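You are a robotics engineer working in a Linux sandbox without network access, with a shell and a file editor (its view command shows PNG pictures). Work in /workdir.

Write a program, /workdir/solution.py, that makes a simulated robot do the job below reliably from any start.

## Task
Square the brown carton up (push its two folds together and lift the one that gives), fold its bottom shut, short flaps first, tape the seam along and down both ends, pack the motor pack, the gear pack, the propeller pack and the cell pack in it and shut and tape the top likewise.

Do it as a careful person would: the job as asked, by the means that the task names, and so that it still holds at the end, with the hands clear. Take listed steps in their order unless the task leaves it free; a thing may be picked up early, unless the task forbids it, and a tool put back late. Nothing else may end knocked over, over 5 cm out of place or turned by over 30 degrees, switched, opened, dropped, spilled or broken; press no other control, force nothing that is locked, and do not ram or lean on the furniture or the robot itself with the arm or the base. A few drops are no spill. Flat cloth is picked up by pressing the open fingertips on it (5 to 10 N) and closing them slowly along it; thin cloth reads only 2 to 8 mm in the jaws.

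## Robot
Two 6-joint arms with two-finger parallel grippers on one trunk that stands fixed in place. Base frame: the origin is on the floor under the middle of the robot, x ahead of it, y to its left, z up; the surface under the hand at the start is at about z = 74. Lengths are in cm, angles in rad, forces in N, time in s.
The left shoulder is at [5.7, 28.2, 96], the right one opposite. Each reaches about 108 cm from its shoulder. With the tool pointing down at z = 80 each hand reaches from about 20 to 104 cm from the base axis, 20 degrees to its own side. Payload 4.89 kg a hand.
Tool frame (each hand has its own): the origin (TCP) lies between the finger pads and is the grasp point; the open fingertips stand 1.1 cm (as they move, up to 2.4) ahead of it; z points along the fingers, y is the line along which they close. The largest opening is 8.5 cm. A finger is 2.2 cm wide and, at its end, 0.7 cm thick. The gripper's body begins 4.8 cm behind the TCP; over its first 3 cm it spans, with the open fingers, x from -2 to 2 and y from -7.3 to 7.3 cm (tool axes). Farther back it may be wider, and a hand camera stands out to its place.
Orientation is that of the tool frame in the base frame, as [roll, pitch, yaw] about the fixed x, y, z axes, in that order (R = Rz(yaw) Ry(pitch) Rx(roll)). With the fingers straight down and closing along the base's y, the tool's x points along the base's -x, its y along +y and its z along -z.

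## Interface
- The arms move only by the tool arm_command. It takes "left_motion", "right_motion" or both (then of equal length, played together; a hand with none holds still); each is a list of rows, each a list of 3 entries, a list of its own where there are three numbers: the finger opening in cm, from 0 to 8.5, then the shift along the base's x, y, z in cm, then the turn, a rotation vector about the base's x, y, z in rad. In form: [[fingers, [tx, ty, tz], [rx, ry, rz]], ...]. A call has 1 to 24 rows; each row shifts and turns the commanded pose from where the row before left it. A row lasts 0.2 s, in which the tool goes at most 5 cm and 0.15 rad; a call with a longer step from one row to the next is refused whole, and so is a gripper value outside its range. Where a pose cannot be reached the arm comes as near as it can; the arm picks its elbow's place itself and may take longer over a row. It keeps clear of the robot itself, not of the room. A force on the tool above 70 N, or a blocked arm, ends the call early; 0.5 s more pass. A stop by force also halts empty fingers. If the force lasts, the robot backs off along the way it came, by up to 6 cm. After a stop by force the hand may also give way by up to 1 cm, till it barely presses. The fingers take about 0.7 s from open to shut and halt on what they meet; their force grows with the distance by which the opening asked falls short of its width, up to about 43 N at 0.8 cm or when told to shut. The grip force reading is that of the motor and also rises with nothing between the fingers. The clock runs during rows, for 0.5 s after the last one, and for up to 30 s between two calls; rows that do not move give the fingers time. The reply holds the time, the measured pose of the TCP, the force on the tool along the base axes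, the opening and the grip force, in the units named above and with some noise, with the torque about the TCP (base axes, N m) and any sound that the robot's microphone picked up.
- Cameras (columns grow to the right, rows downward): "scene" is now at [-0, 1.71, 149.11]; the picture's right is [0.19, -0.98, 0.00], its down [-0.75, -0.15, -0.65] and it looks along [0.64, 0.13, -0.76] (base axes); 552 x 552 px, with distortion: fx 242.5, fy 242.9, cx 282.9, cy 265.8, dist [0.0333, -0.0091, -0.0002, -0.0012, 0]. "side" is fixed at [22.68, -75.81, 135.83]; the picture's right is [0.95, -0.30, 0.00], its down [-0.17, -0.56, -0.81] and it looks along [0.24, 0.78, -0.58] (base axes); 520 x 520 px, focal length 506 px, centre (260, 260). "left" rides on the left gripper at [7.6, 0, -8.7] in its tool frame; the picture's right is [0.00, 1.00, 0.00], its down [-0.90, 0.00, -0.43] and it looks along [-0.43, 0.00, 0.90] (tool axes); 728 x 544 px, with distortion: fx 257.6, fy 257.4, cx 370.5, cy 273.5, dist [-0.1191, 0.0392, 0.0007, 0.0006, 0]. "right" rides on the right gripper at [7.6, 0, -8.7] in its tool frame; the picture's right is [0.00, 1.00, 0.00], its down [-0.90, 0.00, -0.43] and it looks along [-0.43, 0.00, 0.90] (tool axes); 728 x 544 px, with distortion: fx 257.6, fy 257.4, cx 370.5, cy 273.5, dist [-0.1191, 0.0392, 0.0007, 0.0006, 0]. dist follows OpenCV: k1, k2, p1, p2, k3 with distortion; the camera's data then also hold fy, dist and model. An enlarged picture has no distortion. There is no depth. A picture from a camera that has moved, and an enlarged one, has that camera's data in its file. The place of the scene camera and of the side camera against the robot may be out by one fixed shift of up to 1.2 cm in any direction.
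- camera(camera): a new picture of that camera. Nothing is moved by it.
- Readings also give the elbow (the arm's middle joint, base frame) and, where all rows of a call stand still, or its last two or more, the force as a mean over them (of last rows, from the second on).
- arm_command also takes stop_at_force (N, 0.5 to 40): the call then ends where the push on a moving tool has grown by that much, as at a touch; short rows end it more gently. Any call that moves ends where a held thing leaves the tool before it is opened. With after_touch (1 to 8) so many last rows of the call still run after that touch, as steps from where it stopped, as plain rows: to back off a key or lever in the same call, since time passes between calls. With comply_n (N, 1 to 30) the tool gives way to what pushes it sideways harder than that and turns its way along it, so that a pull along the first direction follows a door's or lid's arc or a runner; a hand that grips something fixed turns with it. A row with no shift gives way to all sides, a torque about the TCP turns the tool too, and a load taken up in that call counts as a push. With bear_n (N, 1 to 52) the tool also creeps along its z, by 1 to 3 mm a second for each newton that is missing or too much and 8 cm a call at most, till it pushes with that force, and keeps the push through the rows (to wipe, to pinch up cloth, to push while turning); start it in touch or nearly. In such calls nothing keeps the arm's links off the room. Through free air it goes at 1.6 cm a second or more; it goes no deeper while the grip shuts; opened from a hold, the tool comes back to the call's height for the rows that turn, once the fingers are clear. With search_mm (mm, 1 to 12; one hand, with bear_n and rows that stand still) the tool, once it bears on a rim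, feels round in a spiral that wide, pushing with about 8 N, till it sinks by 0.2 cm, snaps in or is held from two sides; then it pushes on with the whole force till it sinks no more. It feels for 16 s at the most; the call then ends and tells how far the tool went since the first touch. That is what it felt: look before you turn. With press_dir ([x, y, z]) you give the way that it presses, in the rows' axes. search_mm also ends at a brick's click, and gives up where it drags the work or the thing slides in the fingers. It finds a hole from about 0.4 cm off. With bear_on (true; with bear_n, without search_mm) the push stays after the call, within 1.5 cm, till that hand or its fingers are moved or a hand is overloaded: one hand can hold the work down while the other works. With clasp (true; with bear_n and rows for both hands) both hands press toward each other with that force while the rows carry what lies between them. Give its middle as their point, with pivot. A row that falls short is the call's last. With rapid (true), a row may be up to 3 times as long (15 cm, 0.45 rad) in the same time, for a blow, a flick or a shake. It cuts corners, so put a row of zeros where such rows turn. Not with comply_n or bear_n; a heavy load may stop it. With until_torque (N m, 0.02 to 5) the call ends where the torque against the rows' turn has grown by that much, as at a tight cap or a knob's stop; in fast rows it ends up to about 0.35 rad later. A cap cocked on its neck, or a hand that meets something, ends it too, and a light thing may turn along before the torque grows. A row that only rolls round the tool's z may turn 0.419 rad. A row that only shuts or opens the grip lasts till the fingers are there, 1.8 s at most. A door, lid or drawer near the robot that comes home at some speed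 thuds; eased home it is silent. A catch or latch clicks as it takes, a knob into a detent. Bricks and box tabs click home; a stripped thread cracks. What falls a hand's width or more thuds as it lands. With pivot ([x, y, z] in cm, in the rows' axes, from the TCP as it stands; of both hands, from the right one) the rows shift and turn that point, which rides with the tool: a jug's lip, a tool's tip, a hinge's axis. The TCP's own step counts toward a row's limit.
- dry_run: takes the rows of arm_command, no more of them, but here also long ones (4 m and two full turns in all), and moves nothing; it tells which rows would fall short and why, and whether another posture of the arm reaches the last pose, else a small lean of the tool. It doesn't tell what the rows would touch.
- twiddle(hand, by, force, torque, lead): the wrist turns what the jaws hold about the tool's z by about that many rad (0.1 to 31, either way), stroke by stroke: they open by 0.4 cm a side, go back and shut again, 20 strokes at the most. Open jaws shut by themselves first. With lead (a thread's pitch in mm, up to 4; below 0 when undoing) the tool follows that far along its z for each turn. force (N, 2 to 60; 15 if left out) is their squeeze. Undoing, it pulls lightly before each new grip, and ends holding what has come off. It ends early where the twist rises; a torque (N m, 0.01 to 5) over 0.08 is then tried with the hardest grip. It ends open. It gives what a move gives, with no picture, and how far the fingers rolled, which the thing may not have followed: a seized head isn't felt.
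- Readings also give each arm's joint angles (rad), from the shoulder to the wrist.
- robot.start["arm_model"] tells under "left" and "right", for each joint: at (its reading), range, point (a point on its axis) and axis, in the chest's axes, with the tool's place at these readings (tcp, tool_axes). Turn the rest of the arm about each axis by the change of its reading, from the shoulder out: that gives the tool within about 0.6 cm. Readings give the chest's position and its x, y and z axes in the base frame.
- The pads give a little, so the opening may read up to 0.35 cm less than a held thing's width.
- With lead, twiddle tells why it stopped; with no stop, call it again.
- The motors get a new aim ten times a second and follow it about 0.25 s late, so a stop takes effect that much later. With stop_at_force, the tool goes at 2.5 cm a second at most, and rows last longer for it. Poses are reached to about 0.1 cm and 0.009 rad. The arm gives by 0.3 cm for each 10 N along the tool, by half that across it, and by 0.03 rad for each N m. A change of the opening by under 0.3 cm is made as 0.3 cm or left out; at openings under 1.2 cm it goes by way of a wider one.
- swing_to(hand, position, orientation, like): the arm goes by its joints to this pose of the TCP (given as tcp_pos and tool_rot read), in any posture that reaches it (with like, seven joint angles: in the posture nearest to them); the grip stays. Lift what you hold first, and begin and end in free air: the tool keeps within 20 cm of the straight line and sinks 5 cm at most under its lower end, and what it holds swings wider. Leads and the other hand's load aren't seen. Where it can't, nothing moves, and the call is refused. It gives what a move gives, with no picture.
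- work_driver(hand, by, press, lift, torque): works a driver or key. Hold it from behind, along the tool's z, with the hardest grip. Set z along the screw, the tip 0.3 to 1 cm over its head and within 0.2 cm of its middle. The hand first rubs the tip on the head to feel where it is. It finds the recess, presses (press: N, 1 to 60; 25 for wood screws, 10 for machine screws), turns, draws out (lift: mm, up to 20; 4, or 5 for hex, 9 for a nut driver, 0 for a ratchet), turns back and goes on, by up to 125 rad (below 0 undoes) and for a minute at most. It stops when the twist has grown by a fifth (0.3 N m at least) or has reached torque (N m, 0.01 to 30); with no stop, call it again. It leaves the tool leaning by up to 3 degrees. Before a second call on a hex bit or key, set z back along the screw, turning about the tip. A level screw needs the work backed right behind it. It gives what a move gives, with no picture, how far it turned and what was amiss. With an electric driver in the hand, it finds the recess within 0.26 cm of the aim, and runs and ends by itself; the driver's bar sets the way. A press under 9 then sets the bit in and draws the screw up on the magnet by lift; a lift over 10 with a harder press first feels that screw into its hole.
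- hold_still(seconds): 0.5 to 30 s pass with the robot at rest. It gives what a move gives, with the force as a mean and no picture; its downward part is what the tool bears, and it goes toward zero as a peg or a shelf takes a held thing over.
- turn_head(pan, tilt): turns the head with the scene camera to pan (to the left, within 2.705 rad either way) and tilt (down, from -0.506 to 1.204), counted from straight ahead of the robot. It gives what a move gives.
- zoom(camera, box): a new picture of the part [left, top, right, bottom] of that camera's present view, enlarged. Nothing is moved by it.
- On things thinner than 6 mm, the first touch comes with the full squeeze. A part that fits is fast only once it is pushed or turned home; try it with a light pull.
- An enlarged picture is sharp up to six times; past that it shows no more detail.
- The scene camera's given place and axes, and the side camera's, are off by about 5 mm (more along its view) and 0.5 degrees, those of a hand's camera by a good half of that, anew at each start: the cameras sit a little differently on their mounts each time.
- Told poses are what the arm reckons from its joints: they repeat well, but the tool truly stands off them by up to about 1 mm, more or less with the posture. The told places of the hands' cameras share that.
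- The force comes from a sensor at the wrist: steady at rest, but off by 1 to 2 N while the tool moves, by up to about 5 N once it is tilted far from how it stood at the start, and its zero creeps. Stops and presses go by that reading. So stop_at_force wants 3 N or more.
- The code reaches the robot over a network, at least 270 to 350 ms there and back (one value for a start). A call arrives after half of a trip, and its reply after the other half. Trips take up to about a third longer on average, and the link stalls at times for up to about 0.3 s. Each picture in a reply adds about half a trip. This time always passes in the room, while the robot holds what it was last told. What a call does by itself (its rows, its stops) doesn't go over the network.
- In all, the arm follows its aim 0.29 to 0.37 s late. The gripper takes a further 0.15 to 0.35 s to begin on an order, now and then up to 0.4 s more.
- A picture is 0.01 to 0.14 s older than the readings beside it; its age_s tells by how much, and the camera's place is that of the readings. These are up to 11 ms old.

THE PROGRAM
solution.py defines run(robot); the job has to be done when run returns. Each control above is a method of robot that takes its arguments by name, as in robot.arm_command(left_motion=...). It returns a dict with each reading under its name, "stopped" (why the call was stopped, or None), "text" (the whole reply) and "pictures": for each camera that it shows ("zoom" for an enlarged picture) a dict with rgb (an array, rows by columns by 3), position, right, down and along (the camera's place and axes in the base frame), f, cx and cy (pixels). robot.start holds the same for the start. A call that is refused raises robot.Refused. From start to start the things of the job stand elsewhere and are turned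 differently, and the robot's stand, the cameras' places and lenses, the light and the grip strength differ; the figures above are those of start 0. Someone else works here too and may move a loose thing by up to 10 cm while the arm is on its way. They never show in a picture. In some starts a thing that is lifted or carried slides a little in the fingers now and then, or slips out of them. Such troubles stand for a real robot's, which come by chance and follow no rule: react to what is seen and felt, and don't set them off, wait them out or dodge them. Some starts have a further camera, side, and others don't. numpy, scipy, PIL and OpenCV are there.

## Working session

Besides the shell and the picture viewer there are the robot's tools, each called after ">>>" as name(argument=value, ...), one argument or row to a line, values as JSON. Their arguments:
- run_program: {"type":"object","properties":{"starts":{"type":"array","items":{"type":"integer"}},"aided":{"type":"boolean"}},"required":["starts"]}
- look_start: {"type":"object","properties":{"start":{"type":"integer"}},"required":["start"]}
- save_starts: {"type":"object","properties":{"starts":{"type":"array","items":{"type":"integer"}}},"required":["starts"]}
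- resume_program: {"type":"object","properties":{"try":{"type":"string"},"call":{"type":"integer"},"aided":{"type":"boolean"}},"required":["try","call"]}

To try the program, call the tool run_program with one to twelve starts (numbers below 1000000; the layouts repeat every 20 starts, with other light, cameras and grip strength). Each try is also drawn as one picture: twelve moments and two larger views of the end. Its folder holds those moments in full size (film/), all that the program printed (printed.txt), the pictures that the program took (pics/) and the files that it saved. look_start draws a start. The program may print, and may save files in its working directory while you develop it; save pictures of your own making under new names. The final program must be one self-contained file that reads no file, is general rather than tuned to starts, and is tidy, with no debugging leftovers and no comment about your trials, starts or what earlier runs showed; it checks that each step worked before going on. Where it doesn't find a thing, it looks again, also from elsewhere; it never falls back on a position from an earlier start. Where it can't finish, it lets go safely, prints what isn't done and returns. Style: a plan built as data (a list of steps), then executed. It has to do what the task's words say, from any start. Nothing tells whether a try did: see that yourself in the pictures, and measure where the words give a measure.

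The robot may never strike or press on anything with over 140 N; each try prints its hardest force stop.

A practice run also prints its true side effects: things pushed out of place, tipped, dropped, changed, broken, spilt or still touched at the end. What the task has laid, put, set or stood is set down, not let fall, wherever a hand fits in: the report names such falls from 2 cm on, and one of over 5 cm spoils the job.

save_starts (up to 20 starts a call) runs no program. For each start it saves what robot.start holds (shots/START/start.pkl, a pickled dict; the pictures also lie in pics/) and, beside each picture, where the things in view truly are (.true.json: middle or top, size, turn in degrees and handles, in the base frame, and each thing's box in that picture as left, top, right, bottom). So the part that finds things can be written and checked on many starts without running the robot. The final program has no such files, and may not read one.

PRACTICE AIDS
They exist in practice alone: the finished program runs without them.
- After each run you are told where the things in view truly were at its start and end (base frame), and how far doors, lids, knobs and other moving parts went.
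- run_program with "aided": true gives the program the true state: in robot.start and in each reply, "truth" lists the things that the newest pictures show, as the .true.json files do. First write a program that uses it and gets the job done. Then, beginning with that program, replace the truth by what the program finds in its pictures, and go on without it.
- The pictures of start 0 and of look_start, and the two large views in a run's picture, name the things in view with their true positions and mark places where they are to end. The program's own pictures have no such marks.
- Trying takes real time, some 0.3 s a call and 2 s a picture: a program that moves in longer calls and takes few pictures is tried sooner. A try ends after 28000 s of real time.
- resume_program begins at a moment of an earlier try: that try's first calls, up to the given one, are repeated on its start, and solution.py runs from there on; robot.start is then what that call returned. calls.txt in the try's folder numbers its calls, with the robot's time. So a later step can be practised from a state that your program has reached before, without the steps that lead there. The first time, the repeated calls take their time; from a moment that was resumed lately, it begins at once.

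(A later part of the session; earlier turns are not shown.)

View /workdir/pics/m.png

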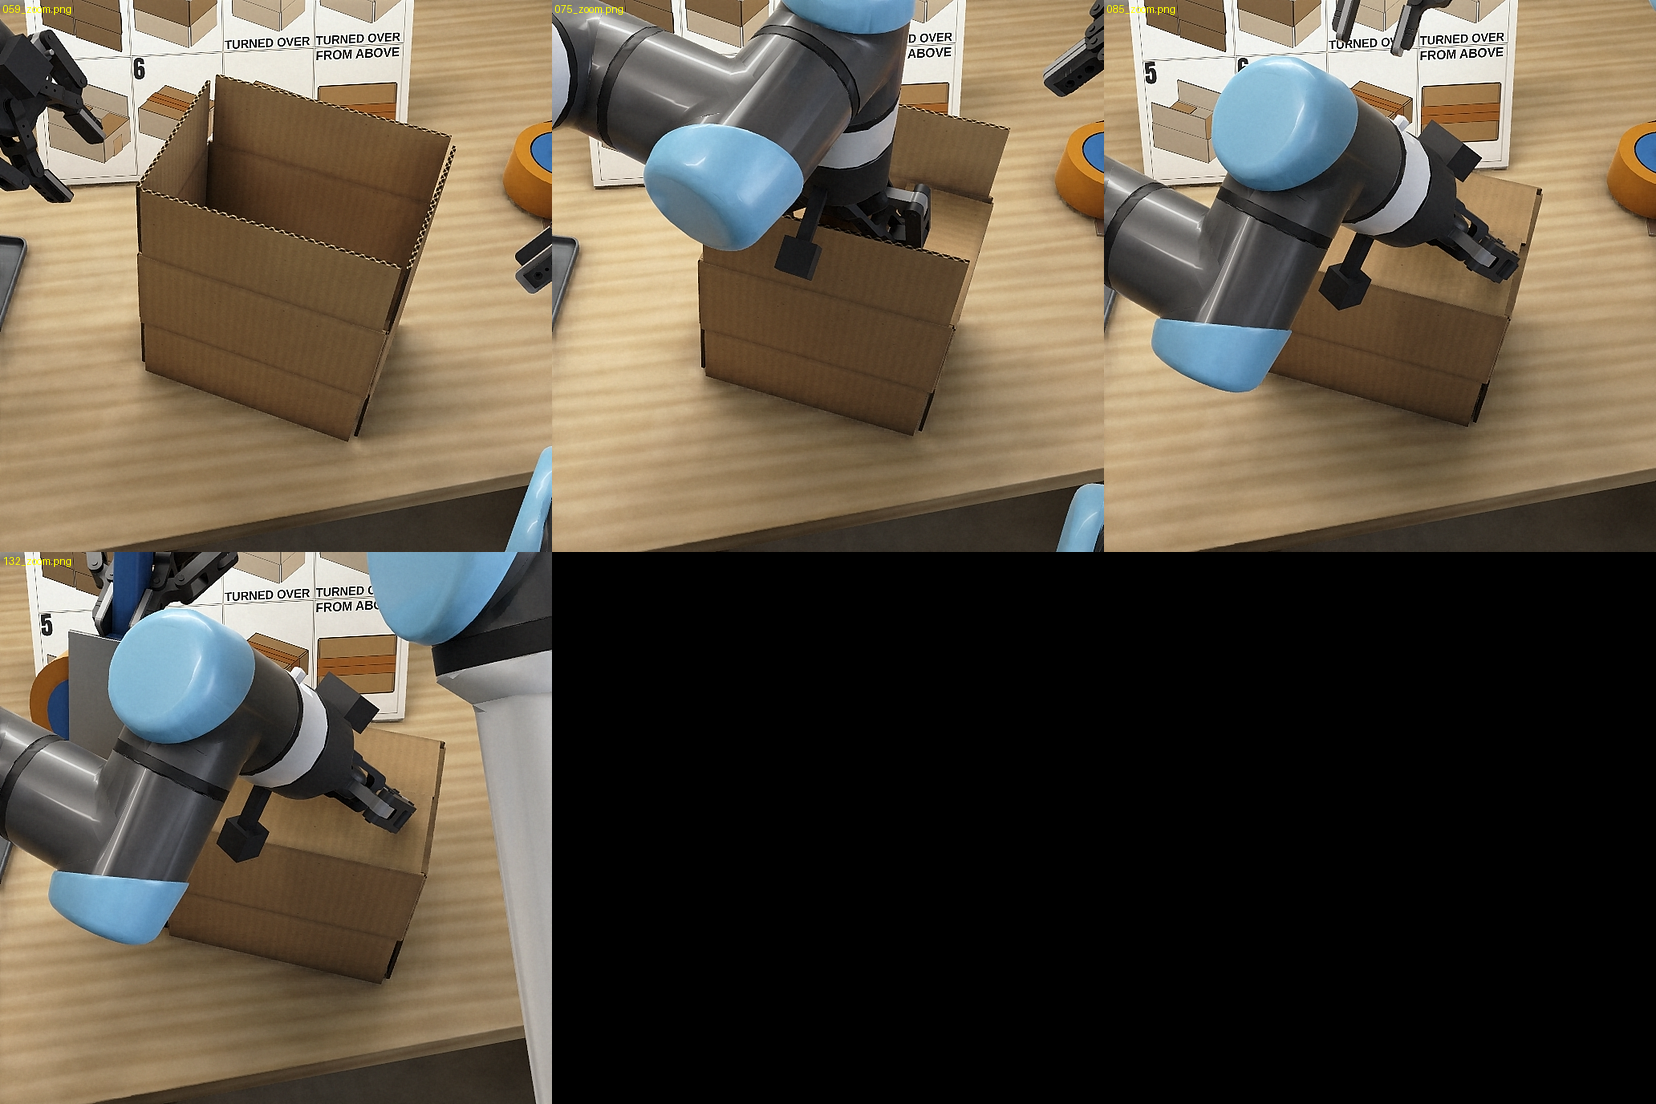

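```bash
cd /workdir; ls; ls src dev; wc -l src/*; cat src/a_core.py
```

```text
dev
pics
runs
shots
solution.py
src
start0
dev:
build.py
cam.py
e1.py
e10.py
e11.py
e12.py
e13.py
e14.py
e15.py
e16.py
e17.py
e18.py
e19.py
e2.py
e20.py
e21.py
e22.py
e23.py
e24.py
e25.py
e26.py
e27.py
e28.py
e29.py
e3.py
e4.py
e5.py
e6.py
e7.py
e8.py
e9.py
f0.py
f1.py
f2.py
f3.py
f4.py
f5.py
f6.py
ik.py
kin.py
last.sh
lay0.pkl
lay1.pkl
lay10.pkl
lay11.pkl
lay12.pkl
lay13.pkl
lay14.pkl
lay15.pkl
lay16.pkl
lay17.pkl
lay18.pkl
lay19.pkl
lay2.pkl
lay3.pkl
lay4.pkl
lay5.pkl
lay6.pkl
lay7.pkl
lay8.pkl
lay9.pkl
lib0.py
model.py
mont.py
o1.py
o2.py
t1.py
t2.py
t3.py
t4.py
t5.py
t6.py
tail.py
topdown.py
vis.py
x1.py

src:
a_core.py
b_sight.py
c_ways.py
d_job.py
e_plan.py
  396 src/a_core.py
  244 src/b_sight.py
  204 src/c_ways.py
  369 src/d_job.py
   39 src/e_plan.py
 1252 total
"""Square up a flat carton, tape its bottom shut, pack it, and tape its top shut.

Lengths are in cm and forces in N, in the robot's base frame. Angles are in degrees, those
of the joints in rad. A pose is a 4 x 4 matrix. A key is a hand's pose with its finger
opening. A leg gives keys to one hand or to both, which then pass them together.
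"""
import math

import cv2
import numpy as np
from scipy.spatial.transform import Rotation

HANDS = ("left", "right")
X, Y, Z = np.eye(3)
TABLE = 74.0


class Failure(Exception):
    """A step did not work."""


class Dropped(Failure):
    """What a hand held has left it."""


# ------------------------------------------------------------------ geometry

def sin(degrees):
    return math.sin(math.radians(degrees))


def cos(degrees):
    return math.cos(math.radians(degrees))


def vec(*values):
    return np.array(values, float)


def unit(v):
    return v / np.linalg.norm(v, axis=-1, keepdims=True)


def dot(a, b):
    return (a * b).sum(-1)


def cross(a, b):
    return a[..., [1, 2, 0]] * b[..., [2, 0, 1]] - a[..., [2, 0, 1]] * b[..., [1, 2, 0]]


def shift(x=0.0, y=0.0, z=0.0):
    pose = np.eye(4)
    pose[:3, 3] = x, y, z
    return pose


def spin(axis, degrees):
    """The pose that is turned about "x", "y" or "z"."""
    i, j = {"x": (1, 2), "y": (2, 0), "z": (0, 1)}[axis]
    pose = np.eye(4)
    pose[i, i] = pose[j, j] = cos(degrees)
    pose[j, i], pose[i, j] = sin(degrees), -sin(degrees)
    return pose


def place(x, y, yaw):
    """A level pose on the table."""
    return shift(x, y, TABLE) @ spin("z", yaw)


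def yaw_of(pose):
    return math.degrees(math.atan2(pose[1, 0], pose[0, 0]))


def spot_of(pose):
    return vec(pose[0, 3], pose[1, 3], yaw_of(pose))


def carried(pose, points):
    return points @ pose[:3, :3].T + pose[:3, 3]


def difference(start, end):
    """The shift and the rotation vector that lead from one pose to another."""
    return end[:3, 3] - start[:3, 3], Rotation.from_matrix(end[:3, :3] @ start[:3, :3].T).as_rotvec()


def moved(pose, by, turn):
    result = shift(*(pose[:3, 3] + by))
    result[:3, :3] = Rotation.from_rotvec(turn).as_matrix() @ pose[:3, :3]
    return result


def raised(key, height):
    return shift(z=height) @ key[0], key[1]


def backed(key, distance):
    return key[0] @ shift(z=-distance), key[1]


def finger_reach(opening):
    """How far the fingertips stand ahead of the TCP."""
    return math.sqrt(5.7 ** 2 - (opening / 2 - 0.5) ** 2) - 3.28


def leaning(bearing, lean):
    """Fingers down, with the camera toward the bearing and the hand leaning that way."""
    return spin("z", bearing) @ spin("y", lean) @ spin("x", 180)


def touching(frame, point, attitude, opening, x=0.0, y=0.0):
    """The key that puts the spot (x, y) of the fingertips on a point given in the frame."""
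    return frame @ shift(*point) @ attitude @ shift(-x, -y, -finger_reach(opening)), opening


# ------------------------------------------------------------------ the arms' model

SIDE = {"left": -1, "right": 1}
UPPER_ARM, FOREARM, OFFSET, WRIST, TOOL = 42.5, 39.2, 13.4, 10.0, 24.2
JOINT_LOW = vec(-2.9, -0.7, 0.25, -1.05, 0.3, -2.95)
JOINT_HIGH = vec(2.9, 1.9, 2.75, 4.6, 2.84, 2.95)


def shoulder(hand):
    return vec(6, -42 * SIDE[hand], 96)


def arm_plane(hand, pan):
    """The level direction in which the arm points, and the one to which its links stand off."""
    ahead = np.stack([np.cos(pan), np.sin(pan), 0 * pan], -1)
    return ahead, SIDE[hand] * cross(Z, ahead)


def joints_for(hand, poses):
    """Joint angles for tool poses; the elbow's angle goes below zero out of reach."""
    side, x, z = SIDE[hand], poses[:, :3, 0], poses[:, :3, 2]
    wrist = poses[:, :3, 3] - TOOL * z - shoulder(hand)
    pan = np.arctan2(wrist[:, 1], wrist[:, 0])
    pan -= side * np.arcsin(np.minimum(1, OFFSET / np.hypot(wrist[:, 0], wrist[:, 1])))
    ahead, aside = arm_plane(hand, pan)
    link = unit(side * cross(z, aside))
    out, up = dot(wrist - WRIST * link, ahead), (wrist - WRIST * link)[:, 2]
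    stretch = (out ** 2 + up ** 2 - UPPER_ARM ** 2 - FOREARM ** 2) / (2 * UPPER_ARM * FOREARM)
    elbow = np.arccos(np.clip(stretch, -1, 1)) - np.maximum(0, stretch - 1)
    lift = np.arctan2(out, up) - np.arctan2(FOREARM * np.sin(elbow), UPPER_ARM + FOREARM * np.cos(elbow))
    pitch = (lift + elbow + np.arctan2(link[:, 2], dot(link, ahead)) + 1.34) % (2 * np.pi) - 1.34
    roll = side * np.arctan2(dot(cross(-link, x), z), dot(-link, x))
    return np.stack([side * pan, lift, elbow, pitch, np.arccos(np.clip(dot(z, aside), -1, 1)), roll], -1)


def skeleton(hand, joints):
    """The tool poses at these joint angles, and the arm's links as (from, to, radius, balls)."""
    side = SIDE[hand]
    pan, lift, elbow, pitch, bend, roll = joints.T[:, :, None]
    ahead, aside = arm_plane(hand, side * pan[:, 0])
    base = shoulder(hand) + 0 * ahead
    middle = base + UPPER_ARM * (ahead * np.sin(lift) + Z * np.cos(lift))
    end = middle + FOREARM * (ahead * np.sin(lift + elbow) + Z * np.cos(lift + elbow))
    link = ahead * np.cos(pitch - lift - elbow) + Z * np.sin(pitch - lift - elbow)
    wrist = end + OFFSET * aside + WRIST * link
    z = aside * np.cos(bend) + side * cross(aside, link) * np.sin(bend)
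    x = -link * np.cos(roll) - side * cross(z, link) * np.sin(roll)
    poses = np.tile(np.eye(4), (len(joints), 1, 1))
    poses[:, :3] = np.stack([x, cross(z, x), z, wrist + TOOL * z], -1)
    links = [(base - 12 * Z, base + 2 * Z, 8.0, 3),
             (base + 14 * aside, middle + 14 * aside, 6.0, 8),
             (middle + 2 * aside, end + aside, 4.5, 8),
             (end - aside, end + OFFSET * aside, 4.5, 3),
             (wrist - 5 * link, wrist, 4.5, 2),
             (wrist + 4 * z, wrist + 15.5 * z, 4.2, 4)]
    return poses, links


UPPER_BALLS = 11
WRIST_BALLS = 19
HAND_BALLS = np.array([[8.3, 0, -9.8, 2.3], [-3.4, 0, -10, 2.3], [0, 5.2, -8.5, 1.8], [0, -5.2, -8.5, 1.8],
                       [0, 1.3, -4, 1.5], [0, -1.3, -4, 1.5], [0, 0.3, 0.3, 1.1], [0, -0.3, 0.3, 1.1]])
FINGER_SIGNS = vec(0, 0, 0, 0, 1, -1, 1, -1)
NO_LOAD = np.zeros((0, 4))


def balls_of(hand, joints, openings, load):
    """Centres and radii of balls that cover the arm, its hand and what the hand holds."""
    poses, links = skeleton(hand, joints)
    centres = [a[:, None] + (b - a)[:, None] * np.linspace(0, 1, n)[:, None] for a, b, _, n in links]
    radii = [np.full(n, radius) for _, _, radius, n in links]
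    local = np.tile(np.vstack([HAND_BALLS, load])[:, :3], (len(joints), 1, 1))
    local[:, :len(HAND_BALLS), 1] += np.outer(openings / 2, FINGER_SIGNS)
    centres.append(local @ poses[:, :3, :3].transpose(0, 2, 1) + poses[:, None, :3, 3])
    return np.concatenate(centres, 1), np.concatenate(radii + [HAND_BALLS[:, 3], load[:, 3]])


def gaps(centres, radii, other_centres, other_radii):
    """For each moment, the least gap between two sets of balls."""
    square = (dot(centres, centres)[:, :, None] + dot(other_centres, other_centres)[:, None]
              - 2 * centres @ other_centres.transpose(0, 2, 1))
    return (np.sqrt(np.abs(square)) - radii[:, None] - other_radii).min((1, 2))


# ------------------------------------------------------------------ room to move

def solid(frame, faces):
    """A convex body, from its faces (outward normal, a point on it) in a frame."""
    normals = unit(np.array([normal for normal, _ in faces], float)) @ frame[:3, :3].T
    return normals, dot(normals, carried(frame, np.array([point for _, point in faces], float)))


def block(frame, length, width, height):
    return solid(frame, [(s * axis, s * axis * size / 2) for s in (1, -1) for axis, size in ((X, length), (Y, width))]
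                 + [(Z, Z * height)])


def distance_to(bodies, points):
    return np.min([(points @ normals.T - offsets).max(-1) for normals, offsets in bodies], 0)


ROBOT_BODY = [block(shift(0, 0, 0), 34, 130, 80), block(shift(-4, 0, 0), 20, 16, 160)]


def clearance(joints, openings, loads, bodies, hands=HANDS):
    """For each kind of limit and each moment, the arms' room; a rad of a joint counts as 20 cm."""
    room, balls = [], {hand: balls_of(hand, joints[hand], openings[hand], loads[hand]) for hand in HANDS}
    for hand in hands:
        centres, radii = balls[hand]
        lower, lower_radii = centres[:, WRIST_BALLS:], radii[WRIST_BALLS:]
        bulky = lower_radii > 1.2
        room += [20 * np.minimum(joints[hand] - JOINT_LOW, JOINT_HIGH - joints[hand]).min(1),
                 gaps(lower, lower_radii, centres[:, :UPPER_BALLS], radii[:UPPER_BALLS]) - 1,
                 (distance_to(bodies + ROBOT_BODY, lower) - lower_radii).min(1),
                 (lower[:, bulky, 2] - lower_radii[bulky] - TABLE).min(1) + 1.5]
    room.append(gaps(*balls["left"], *balls["right"]))
    return np.array(room)


def moments(legs, keys):
    """Both hands' keys at each key of the legs; a hand without keys stays where it is."""
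    keys, track = dict(keys), {hand: [] for hand in HANDS}
    for leg in legs:
        for i in range(max(map(len, leg.values()))):
            keys.update({hand: way[min(i, len(way) - 1)] for hand, way in leg.items()})
            for hand in HANDS:
                track[hand].append(keys[hand])
    return track


def room_along(legs, keys, bodies, loads=None):
    """The room along legs that begin from the keys, as one number for each kind of limit."""
    track = moments(legs, keys)
    joints = {hand: joints_for(hand, np.array([pose for pose, _ in track[hand]])) for hand in HANDS}
    openings = {hand: np.array([opening for _, opening in track[hand]], float) for hand in HANDS}
    loads = {hand: (loads or {}).get(hand, NO_LOAD) for hand in HANDS}
    return clearance(joints, openings, loads, bodies, [hand for hand in HANDS if any(hand in leg for leg in legs)]).min(1)


def merit(room):
    """Scarce room weighs heavily, plenty of it hardly counts."""
    return -np.log(np.exp(-np.maximum(room, -50) / 1.5).sum() + 0.02) * 1.5


def search(room_of, usual, spread, rounds=8, batch=40):
    """Settings near the usual ones that leave the most room, and the least room they leave."""
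    rng = np.random.default_rng(0)
    usual, spread = np.array(usual, float), np.array(spread, float)
    tried, middle, width = [], usual, spread
    for _ in range(rounds):
        for settings in [middle, *(middle + width * rng.normal(size=(batch, len(usual))))]:
            settings = np.clip(settings, usual - 2 * spread, usual + 2 * spread)
            room = room_of(*settings)
            tried.append((merit(room) - 0.1 * (((settings - usual) / spread) ** 2).sum(), room.min(), settings))
        tried.sort(key=lambda entry: -entry[0])
        best = np.array([settings for _, _, settings in tried[:8]])
        middle, width = best.mean(0), best.std(0) * 1.2 + 0.04 * spread
    return tried[0][2], tried[0][1]


# ------------------------------------------------------------------ moving

class Arms:
    """Moves the hands through keys and keeps the newest readings."""

    def __init__(self, robot):
        self.robot, self.reading, self.sounds = robot, robot.start, []
        self.keys = {hand: (self.pose(hand), min(8.5, max(0.0, self.width(hand)))) for hand in HANDS}
        self.loads = {hand: NO_LOAD for hand in HANDS}

    def pose(self, hand):
        pose = shift(*self.reading[hand + "_tcp_pos"])
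        pose[:3, :3] = Rotation.from_euler("xyz", self.reading[hand + "_tool_rot"]).as_matrix()
        return pose

    def width(self, hand):
        return self.reading[hand + "_gripper_width"]

    def force(self, hand):
        return np.array(self.reading[hand + "_wrist_force"], float)

    def take(self, reading):
        self.reading = reading
        for line in reading["text"].splitlines():
            if line.startswith("heard:"):
                self.sounds += line[6:].replace(",", " ").split()

    def resume_from_reading(self, hands):
        for hand in hands:
            self.keys[hand] = self.pose(hand), self.keys[hand][1]

    def rows_for(self, leg, step, turn):
        """The leg cut into keys that lie at most a step and a turn apart."""
        rows, last = {hand: [] for hand in leg}, {hand: self.keys[hand] for hand in leg}
        for i in range(max(map(len, leg.values()))):
            goal = {hand: way[min(i, len(way) - 1)] for hand, way in leg.items()}
            ways = {hand: difference(last[hand][0], goal[hand][0]) for hand in leg}
            count = max(1, *(math.ceil(max(np.linalg.norm(by) / step, np.linalg.norm(about) / turn) - 1e-6)
                             for by, about in ways.values()))
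            for hand, (by, about) in ways.items():
                rows[hand] += [(moved(last[hand][0], by * k / count, about * k / count), goal[hand][1])
                               for k in range(1, count + 1)]
            last = goal
        return rows

    def follow(self, leg, step=3.0, turn=0.12, **options):
        """Plays a leg in straight lines. Tells whether it was stopped by a touch that was asked for."""
        rows = self.rows_for(leg, step, turn)
        done, total = 0, len(rows[next(iter(leg))])
        while done < total:
            motions = {}
            for hand in leg:
                motions[hand + "_motion"] = motion = []
                for key in rows[hand][done:done + 24]:
                    by, about = difference(self.keys[hand][0], key[0])
                    by, about = by / max(1, np.linalg.norm(by) / 4.99), about / max(1, np.linalg.norm(about) / 0.149)
                    motion.append([float(key[1]), by.tolist(), about.tolist()])
                    self.keys[hand] = moved(self.keys[hand][0], by, about), key[1]
            self.take(self.robot.arm_command(**motions, **options))
            stopped = self.reading["stopped"]
            if not stopped:
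                done += 24
                continue
            self.resume_from_reading(leg)
            if "left the tool" in stopped:
                if any(len(self.loads[hand]) and self.width(hand) < 1 for hand in leg):
                    raise Dropped("what the hand held has slipped out")
                done += int(stopped.split()[3])
            elif "stop_at_force" in options:
                return True
            else:
                raise Failure("a move was " + stopped)
        for hand in leg:
            by, about = difference(self.keys[hand][0], self.pose(hand))
            if np.linalg.norm(by) > 2.0 or np.linalg.norm(about) > 0.15:
                self.resume_from_reading(leg)
                raise Failure(f"the {hand} hand fell short of its way")
        return False

    def grip(self, hand, opening):
        self.follow({hand: [(self.keys[hand][0], opening)]})

    def room_on(self, stops, openings, bodies, hands):
        """The joint angles along straight ways from stop to stop, and the room at each of them."""
        counts = [int(max(np.abs(stops[hand][i + 1] - stops[hand][i]).max() for hand in HANDS) / 0.06) + 1
                  for i in range(len(stops["left"]) - 1)]
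        joints = {hand: np.vstack([np.linspace(a, b, n + 1)[1:] for a, b, n in zip(stops[hand], stops[hand][1:], counts)])
                  for hand in HANDS}
        openings = {hand: np.full(sum(counts), openings[hand]) for hand in HANDS}
        return joints, clearance(joints, openings, self.loads, bodies, hands).min(0)

    def travel(self, goals, bodies, step=4.5, turn=0.14):
        """Takes hands through free air to their goal keys, by a detour where one is needed."""
        rng = np.random.default_rng(1)
        ends = {hand: joints_for(hand, np.array([self.keys[hand][0], goals.get(hand, self.keys[hand])[0]]))
                for hand in HANDS}
        openings = {hand: goals.get(hand, self.keys[hand])[1] for hand in HANDS}
        at_ends = clearance(ends, {hand: np.full(2, openings[hand]) for hand in HANDS}, self.loads, bodies, goals).min(0)
        best = None
        for attempt in range(600):
            stops = {hand: list(ends[hand]) for hand in HANDS}
            for share in () if attempt == 0 else (0.5,) if attempt < 120 else (0.2, 0.8):
                for hand in HANDS:
                    via = ends[hand][0] + (ends[hand][1] - ends[hand][0]) * (share + rng.uniform(-0.2, 0.2))
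                    detour = rng.normal([0, -0.15, 0, 0, 0, 0], 0.2) * rng.uniform(0.2, 1 + attempt / 300)
                    stops[hand].insert(-1, via + detour * (hand in goals))
            joints, room = self.room_on(stops, openings, bodies, goals)
            gone = np.arange(len(room))
            wanted = np.minimum(3.0, np.minimum(at_ends[0] + 0.25 * gone, at_ends[1] + 0.25 * gone[::-1]) - 0.3)
            cost = len(room) + 40 * max(0, (wanted - room).max())
            if (room > np.minimum(wanted, 0.7)).all() and (best is None or cost < best[0]):
                best = cost, joints, cost == len(room)
            if best and (attempt == 0 and best[2] or attempt in (119, 299)):
                break
        if best is None:
            raise Failure("no free way for the arms")
        self.follow({hand: [(pose, openings[hand]) for pose in skeleton(hand, best[1][hand])[0]] for hand in goals},
                    step, turn)
        self.resume_from_reading(goals)
```

```bash
cd /workdir; cat src/b_sight.py
```

```text
# ------------------------------------------------------------------ sight

DIRECTIONS = 12
COLOURS = ("brown", "other", "pale", "dark", "red", "orange", "green", "blue")
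WOOD = vec(0.80, 0.68, 0.50)


def ramp(value, low, high):
    return np.clip((value - low) / (high - low), 0, 1)


def colour_maps(rgb):
    """How well each pixel fits each of COLOURS, with the table's wood as the reference colour."""
    hue, sat, value = cv2.split(cv2.cvtColor(rgb, cv2.COLOR_RGB2HSV))
    wood = (abs(hue - 33) < 14) & (abs(sat - 0.4) < 0.24) & (value > 0.45)
    if wood.mean() > 0.03:
        rgb = rgb * (WOOD / np.median(rgb[wood], 0)).astype(np.float32)
    hue, sat, value = cv2.split(cv2.cvtColor(rgb, cv2.COLOR_RGB2HSV))

    def near(middle, width):
        return ramp(abs((hue - middle + 180) % 360 - 180), width + 6, width)

    brown = near(34, 11) * ramp(sat, 0.18, 0.27) * ramp(sat, 0.72, 0.6) * ramp(value, 0.42, 0.56)
    lit = ramp(value, 0.12, 0.22)
    return [brown, 1 - brown, ramp(sat, 0.3, 0.18) * ramp(value, 0.55, 0.7), ramp(sat, 0.4, 0.25) * ramp(value, 0.7, 0.5),
            near(355, 15) * ramp(sat, 0.2, 0.45) * lit, near(27, 10) * ramp(sat, 0.52, 0.68) * lit,
            near(145, 32) * ramp(sat, 0.08, 0.3) * lit, near(218, 18) * ramp(sat, 0.2, 0.45) * lit]


def edge_maps(rgb):
    """The strength of edges, from 0 to 1, for each direction in which they may run."""
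    shade = np.log(cv2.GaussianBlur(rgb, (0, 0), 1.0) + 0.06)
    shade += 1.5 * (shade - shade.mean(-1, keepdims=True))
    gx, gy = cv2.Sobel(shade, -1, 1, 0), cv2.Sobel(shade, -1, 0, 1)
    xx, xy, yy = dot(gx, gx), dot(gx, gy), dot(gy, gy)
    noise = 3 * np.median(np.sqrt(xx + yy)) + 0.05
    maps = []
    for angle in np.arange(DIRECTIONS) * 180 / DIRECTIONS:
        along = np.abs(xx * cos(angle) ** 2 + yy * sin(angle) ** 2 + xy * sin(2 * angle))
        strength = np.maximum(0, np.sqrt(np.abs(xx + yy - along)) - 1.5 * np.sqrt(along))
        maps.append(strength / (strength + noise))
    return maps


def gripper_hulls(pose, opening):
    """Corners of the parts of a gripper that stand in its own camera's view."""
    inner, tip = opening / 2 - 0.25, finger_reach(opening) + 0.3
    finger = [(x, inner + y, tip - z) for x in (-1.4, 1.4) for y, z in ((0, 0), (1.2, 0), (0, 4.6), (2.6, 4.6))]
    links = [(x, y, z) for x in (-2.2, 2.2)
             for y, z in ((inner, tip - 4), (inner + 2.6, tip - 4.6), (7.2, -7), (7.2, -9), (0.3, -8))]
    body = [(x, y, z) for x in (-3.9, 3.9) for y in (-3.9, 3.9) for z in (-5.3, -10)]
    return [carried(pose, np.array(part) * (1, side, 1)) for part in (finger, links, body) for side in (1, -1)]


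class View:
    """A picture without distortion, and what may be read from it beside the robot's balls and hulls."""

    def __init__(self, picture, balls=(), hulls=()):
        self.position = np.array(picture["position"], float)
        self.axes = np.array([picture[name] for name in ("right", "down", "along")], float)
        self.f, self.cx, self.cy = picture["f"], picture["cx"], picture["cy"]
        rgb = np.ascontiguousarray(picture["rgb"])
        if picture.get("dist") is not None:
            ideal, real = (np.array([[self.f, 0, self.cx], [0, fy, self.cy], [0, 0, 1]])
                           for fy in (self.f, picture.get("fy", self.f)))
            rgb = cv2.undistort(rgb, real, np.array(picture["dist"], float), None, ideal)
        self.rgb = rgb.astype(np.float32) / 255
        self.open = cv2.erode((rgb.max(-1) > 0).astype(np.uint8), np.ones((5, 5)), borderValue=0)
        for points in hulls:
            cv2.fillConvexPoly(self.open, cv2.convexHull(self.pixels(points).astype(np.int32)), 0)
        for *centre, radius in balls:
            right, down, depth = self.axes @ (centre - self.position)
            if depth > 2 * radius:
                middle = int(self.cx + self.f * right / depth), int(self.cy + self.f * down / depth)
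                cv2.circle(self.open, middle, int(self.f * radius / depth), 0, -1)
        self.edges, self.colours = edge_maps(self.rgb), colour_maps(self.rgb)

    def pixels(self, points):
        local = (points - self.position) @ self.axes.T
        return self.f * local[..., :2] / np.maximum(local[..., 2:], 1) + (self.cx, self.cy)

    def sheet(self, slack):
        """All maps, one below the other, widened by so many pixels."""
        maps = self.edges + self.colours
        if slack >= 1:
            kernel = np.ones((2 * int(slack) + 1,) * 2)
            maps = [cv2.GaussianBlur(cv2.dilate(m, kernel) if i < DIRECTIONS else m, (0, 0), slack / 2)
                    for i, m in enumerate(maps)]
        return np.vstack(maps).astype(np.float32)


class Look:
    """How a thing looks: marks on its edges and coloured patches, in its own frame on the table."""

    def __init__(self):
        self.marks = np.zeros((0, 14), np.float32)

    def add(self, points, tangents, faces, kind, weight):
        rows = np.zeros((len(points), 14), np.float32)
        rows[:, :3], rows[:, 3:6], rows[:, 6:12], rows[:, 12], rows[:, 13] = \
            points, tangents, np.ravel(faces), kind, weight / len(points)
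        self.marks = np.vstack([self.marks, rows])
        return self

    def line(self, start, end, weight=1.0, faces=(Z, Z), count=8):
        start, end = vec(*start), vec(*end)
        points = start + np.outer((np.arange(count) + 0.5) / count, end - start)
        return self.add(points, unit(end - start), faces, -1, weight)

    def outline(self, corners, weight=1.0, count=8):
        for start, end in zip(corners, corners[1:] + corners[:1]):
            self.line(start, end, weight, count=count)
        return self

    def circle(self, middle, radius, weight=1.0):
        return self.add(ring(middle, radius), cross(Z, ring((0, 0, 0), 1)), (Z, Z), -1, weight)

    def box(self, length, width, bottom, top, x=0.0, y=0.0, rim=1.0, rest=1.0, skew=0.0, count=8):
        """The edges of a box. Each of them shows where one of its two faces does."""
        corners = [vec(sx * length / 2 + x, sy * width / 2 + y, 0) for sx, sy in ((1, -1), (1, 1), (-1, 1), (-1, -1))]
        low, high, normals = Z * bottom - X * skew / 2, Z * top + X * skew / 2, [X, Y, -X, -Y]
        for i, normal in enumerate(normals):
            start, end = corners[i], corners[(i + 1) % 4]
            self.line(start + high, end + high, rim, count=count)
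            self.line(start + low, end + low, rest, (normal, normal), count)
            self.line(start + low, start + high, rest * min(1, (top - bottom) / width), (normal, normals[i - 1]), count)
        return self

    def patch(self, colour, points, weight=1.0):
        return self.add(np.array(points, float), X, (Z, Z), COLOURS.index(colour), weight)

    def evidence(self, view, sheet, spots):
        """For each spot (x, y, yaw): how well the marks in view fit, and their weight."""
        spots = spots.astype(np.float32)
        c, s = np.cos(np.radians(spots[:, 2])), np.sin(np.radians(spots[:, 2]))
        turns = np.stack([c, -s, 0 * c, s, c, 0 * c, 0 * c, 0 * c, 0 * c + 1], -1).reshape(-1, 3, 3)
        origins = (np.column_stack([spots[:, :2], 0 * c + TABLE]) - view.position).astype(np.float32)
        axes, (points, tangents, face, other_face) = view.axes.astype(np.float32), np.split(self.marks[:, :12].T, 4)
        x, y, depth = (axes @ turns @ points + (origins @ axes.T)[:, :, None]).transpose(1, 0, 2)
        tx, ty, tz = (axes @ turns @ tangents).transpose(1, 0, 2)
        x, y = x / np.maximum(depth, 1), y / np.maximum(depth, 1)
        direction = np.rint(np.arctan2(ty - y * tz, tx - x * tz) * (DIRECTIONS / np.pi)).astype(np.int32) % DIRECTIONS
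        layer = np.where(self.marks[:, 12] < 0, direction, DIRECTIONS + self.marks[:, 12])
        height, width = view.open.shape
        u, v = np.clip(view.cx + view.f * x, 0, width - 1), np.clip(view.cy + view.f * y, 0, height - 1)
        eye = -(origins[:, None] @ turns)[:, 0]
        facing = np.maximum(*(eye @ normal - (points * normal).sum(0) for normal in (face, other_face))) > 0.1 * depth
        weights = self.marks[:, 13] * (facing & (depth > 1) & (view.open[v.astype(np.int32), u.astype(np.int32)] > 0))
        values = cv2.remap(sheet, u.astype(np.float32), (v + layer * height).astype(np.float32), cv2.INTER_LINEAR)
        return np.array([(values * weights).sum(1), weights.sum(1)])

    def fit(self, views, spots, slack):
        """The evidence of all views at each spot, forgiving so many cm."""
        total = np.zeros((2, len(spots)))
        for view in views:
            distance = np.linalg.norm(vec(*spots[:, :2].mean(0), TABLE) - view.position)
            sheet = view.sheet(min(slack * view.f / distance, 20))
            for i in range(0, len(spots), 8000):
                total[:, i:i + 8000] += self.evidence(view, sheet, spots[i:i + 8000])
        return total

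    def find(self, views, around, reach, swing, step, share=0.5):
        """The best pose within reach and swing of a spot (x, y, yaw), and its fit from 0 to 1.

        The fit is less where not even this share of the marks is in view.
        """
        radius = np.linalg.norm(self.marks[:, :2], axis=1).mean()
        cell = vec(step, step, min(15.0, math.degrees(step / radius)))
        spots = around + lattice(*np.round(vec(reach, reach, swing) / cell)) * cell
        for keep in (60, 30, 12, 6, 4, 3, 2, 1):
            fitting, seen = self.fit(views, spots, cell[0] / 2)
            order = np.argsort(0.35 * seen - fitting)[:keep]
            if cell[0] < 0.06 or keep == 1:
                best = order[0]
                return place(*spots[best]), fitting[best] / max(seen[best], share * self.marks[:, 13].sum())
            cell /= 2
            spots = np.unique((spots[order, None] + lattice(2, 2, 2) * cell).reshape(-1, 3).round(4), axis=0)


def lattice(*counts):
    return np.stack(np.meshgrid(*(np.arange(-n, n + 1) for n in counts)), -1).reshape(-1, len(counts))


def ring(middle, radius, count=16):
    return vec(*middle) + radius * np.array([[cos(a), sin(a), 0] for a in np.arange(count) * 360 / count])


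def grid(xs, ys, z):
    return [(x, y, z) for x in xs for y in ys]


def corners_of(length, width, z):
    return [(sx * length / 2, sy * width / 2, z) for sx, sy in ((1, -1), (1, 1), (-1, 1), (-1, -1))]


def flat_carton_look():
    """Its x points from the fold that gives to the fold that stays; the slots lie nearer to that one."""
    look = Look().line((18, -12, 0.7), (18, 12, 0.7), 1.5).line((-18, -12, 1.25), (-18, 12, 1.25), 1.5)
    for side in (1, -1):
        look.line((-18, side * 12.1, 1.25), (3, side * 12.1, 1.25)).line((3, side * 12, 1.25), (18, side * 12, 0.7))
        look.line((3, side * 5, 1.25), (3, side * 12, 1.25), count=4)
        look.line((-18, side * 4.4, 1.25), (3, side * 4.4, 1.25), 0.7).line((3, side * 4.1, 1.25), (18, side * 4.1, 0.7), 0.7)
    return look.patch("brown", grid((-16, -6, 6, 16), (-10, 0, 10), 1) + grid((-20, 20), (-10, 0, 10), 0), 4)


def tray_look():
    look = Look().outline(corners_of(19, 25, 1.4))
    look.patch("dark", grid((-8.3, 8.3), (-11, -5, 0, 5, 11), 0.8) + grid((-4, 0, 4), (-11.5, 11.5), 0.8), 3)
    return look.patch("brown", grid((-12, 12), (-10, 0, 10), 0) + grid((-6, 6), (-15, 15), 0), 3)


def leaflet_look():
    """Its origin is the middle of its front edge, and its x points to its back."""
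    look = Look().outline([(0, -21, 0), (0, 21, 0), (13.4, 21, 26.5), (13.4, -21, 26.5)])
    look.patch("pale", [(13.4 * k, y, 26.5 * k) for k in (0.04, 0.44, 0.85) for y in (-20, -10, 0, 10, 20)], 3)
    return look.patch("brown", grid((-2,), (-18, -9, 0, 9, 18), 0), 2)


def table_edge_look():
    """Its origin lies on the table's edge, and its x points onto the table."""
    look, along = Look().line((0, -35, 0), (0, 35, 0), count=15), range(-35, 36, 5)
    return look.patch("brown", grid((2, 5, 10), along, 0), 1.5).patch("other", grid((-4, -8), along, 0))


def gun_look():
    """Its origin lies under the handle, and its x points to the nose."""
    hub = (13.05, 2.65, 5.8)
    look = Look().circle(hub, 3.5, 2).circle(hub, 5.3).box(13, 2.2, 1.4, 4.4, x=0.6, rim=0.5, rest=0.5)
    look.patch("blue", ring(hub, 2.4)).patch("orange", ring(hub, 4.5))
    return look.patch("blue", grid(np.linspace(-5, 5, 8), (0,), 3.5), 2)


def pack_look(colour, length, width, height):
    top = 0.4 + height
    look = Look().box(length, width, 0.4, top, rest=0.4, count=5)
    border = grid(np.linspace(-0.4, 0.4, 5) * length, (0.15 - width / 2, width / 2 - 0.15), top)
    look.patch(colour, border + grid((0.15 - length / 2, length / 2 - 0.15), (-1.5, 0, 1.5), top), 5)
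    return look.patch("pale", grid((-2, 0, 2), (-0.7, 0, 0.7), top), 1.5)


PACKS = {"motor pack": ("red", 7.5, 4.8, 3.0), "gear pack": ("blue", 8.5, 5.2, 2.6),
         "propeller pack": ("green", 8.0, 5.5, 2.4), "cell pack": ("orange", 6.2, 5.2, 3.2)}
```

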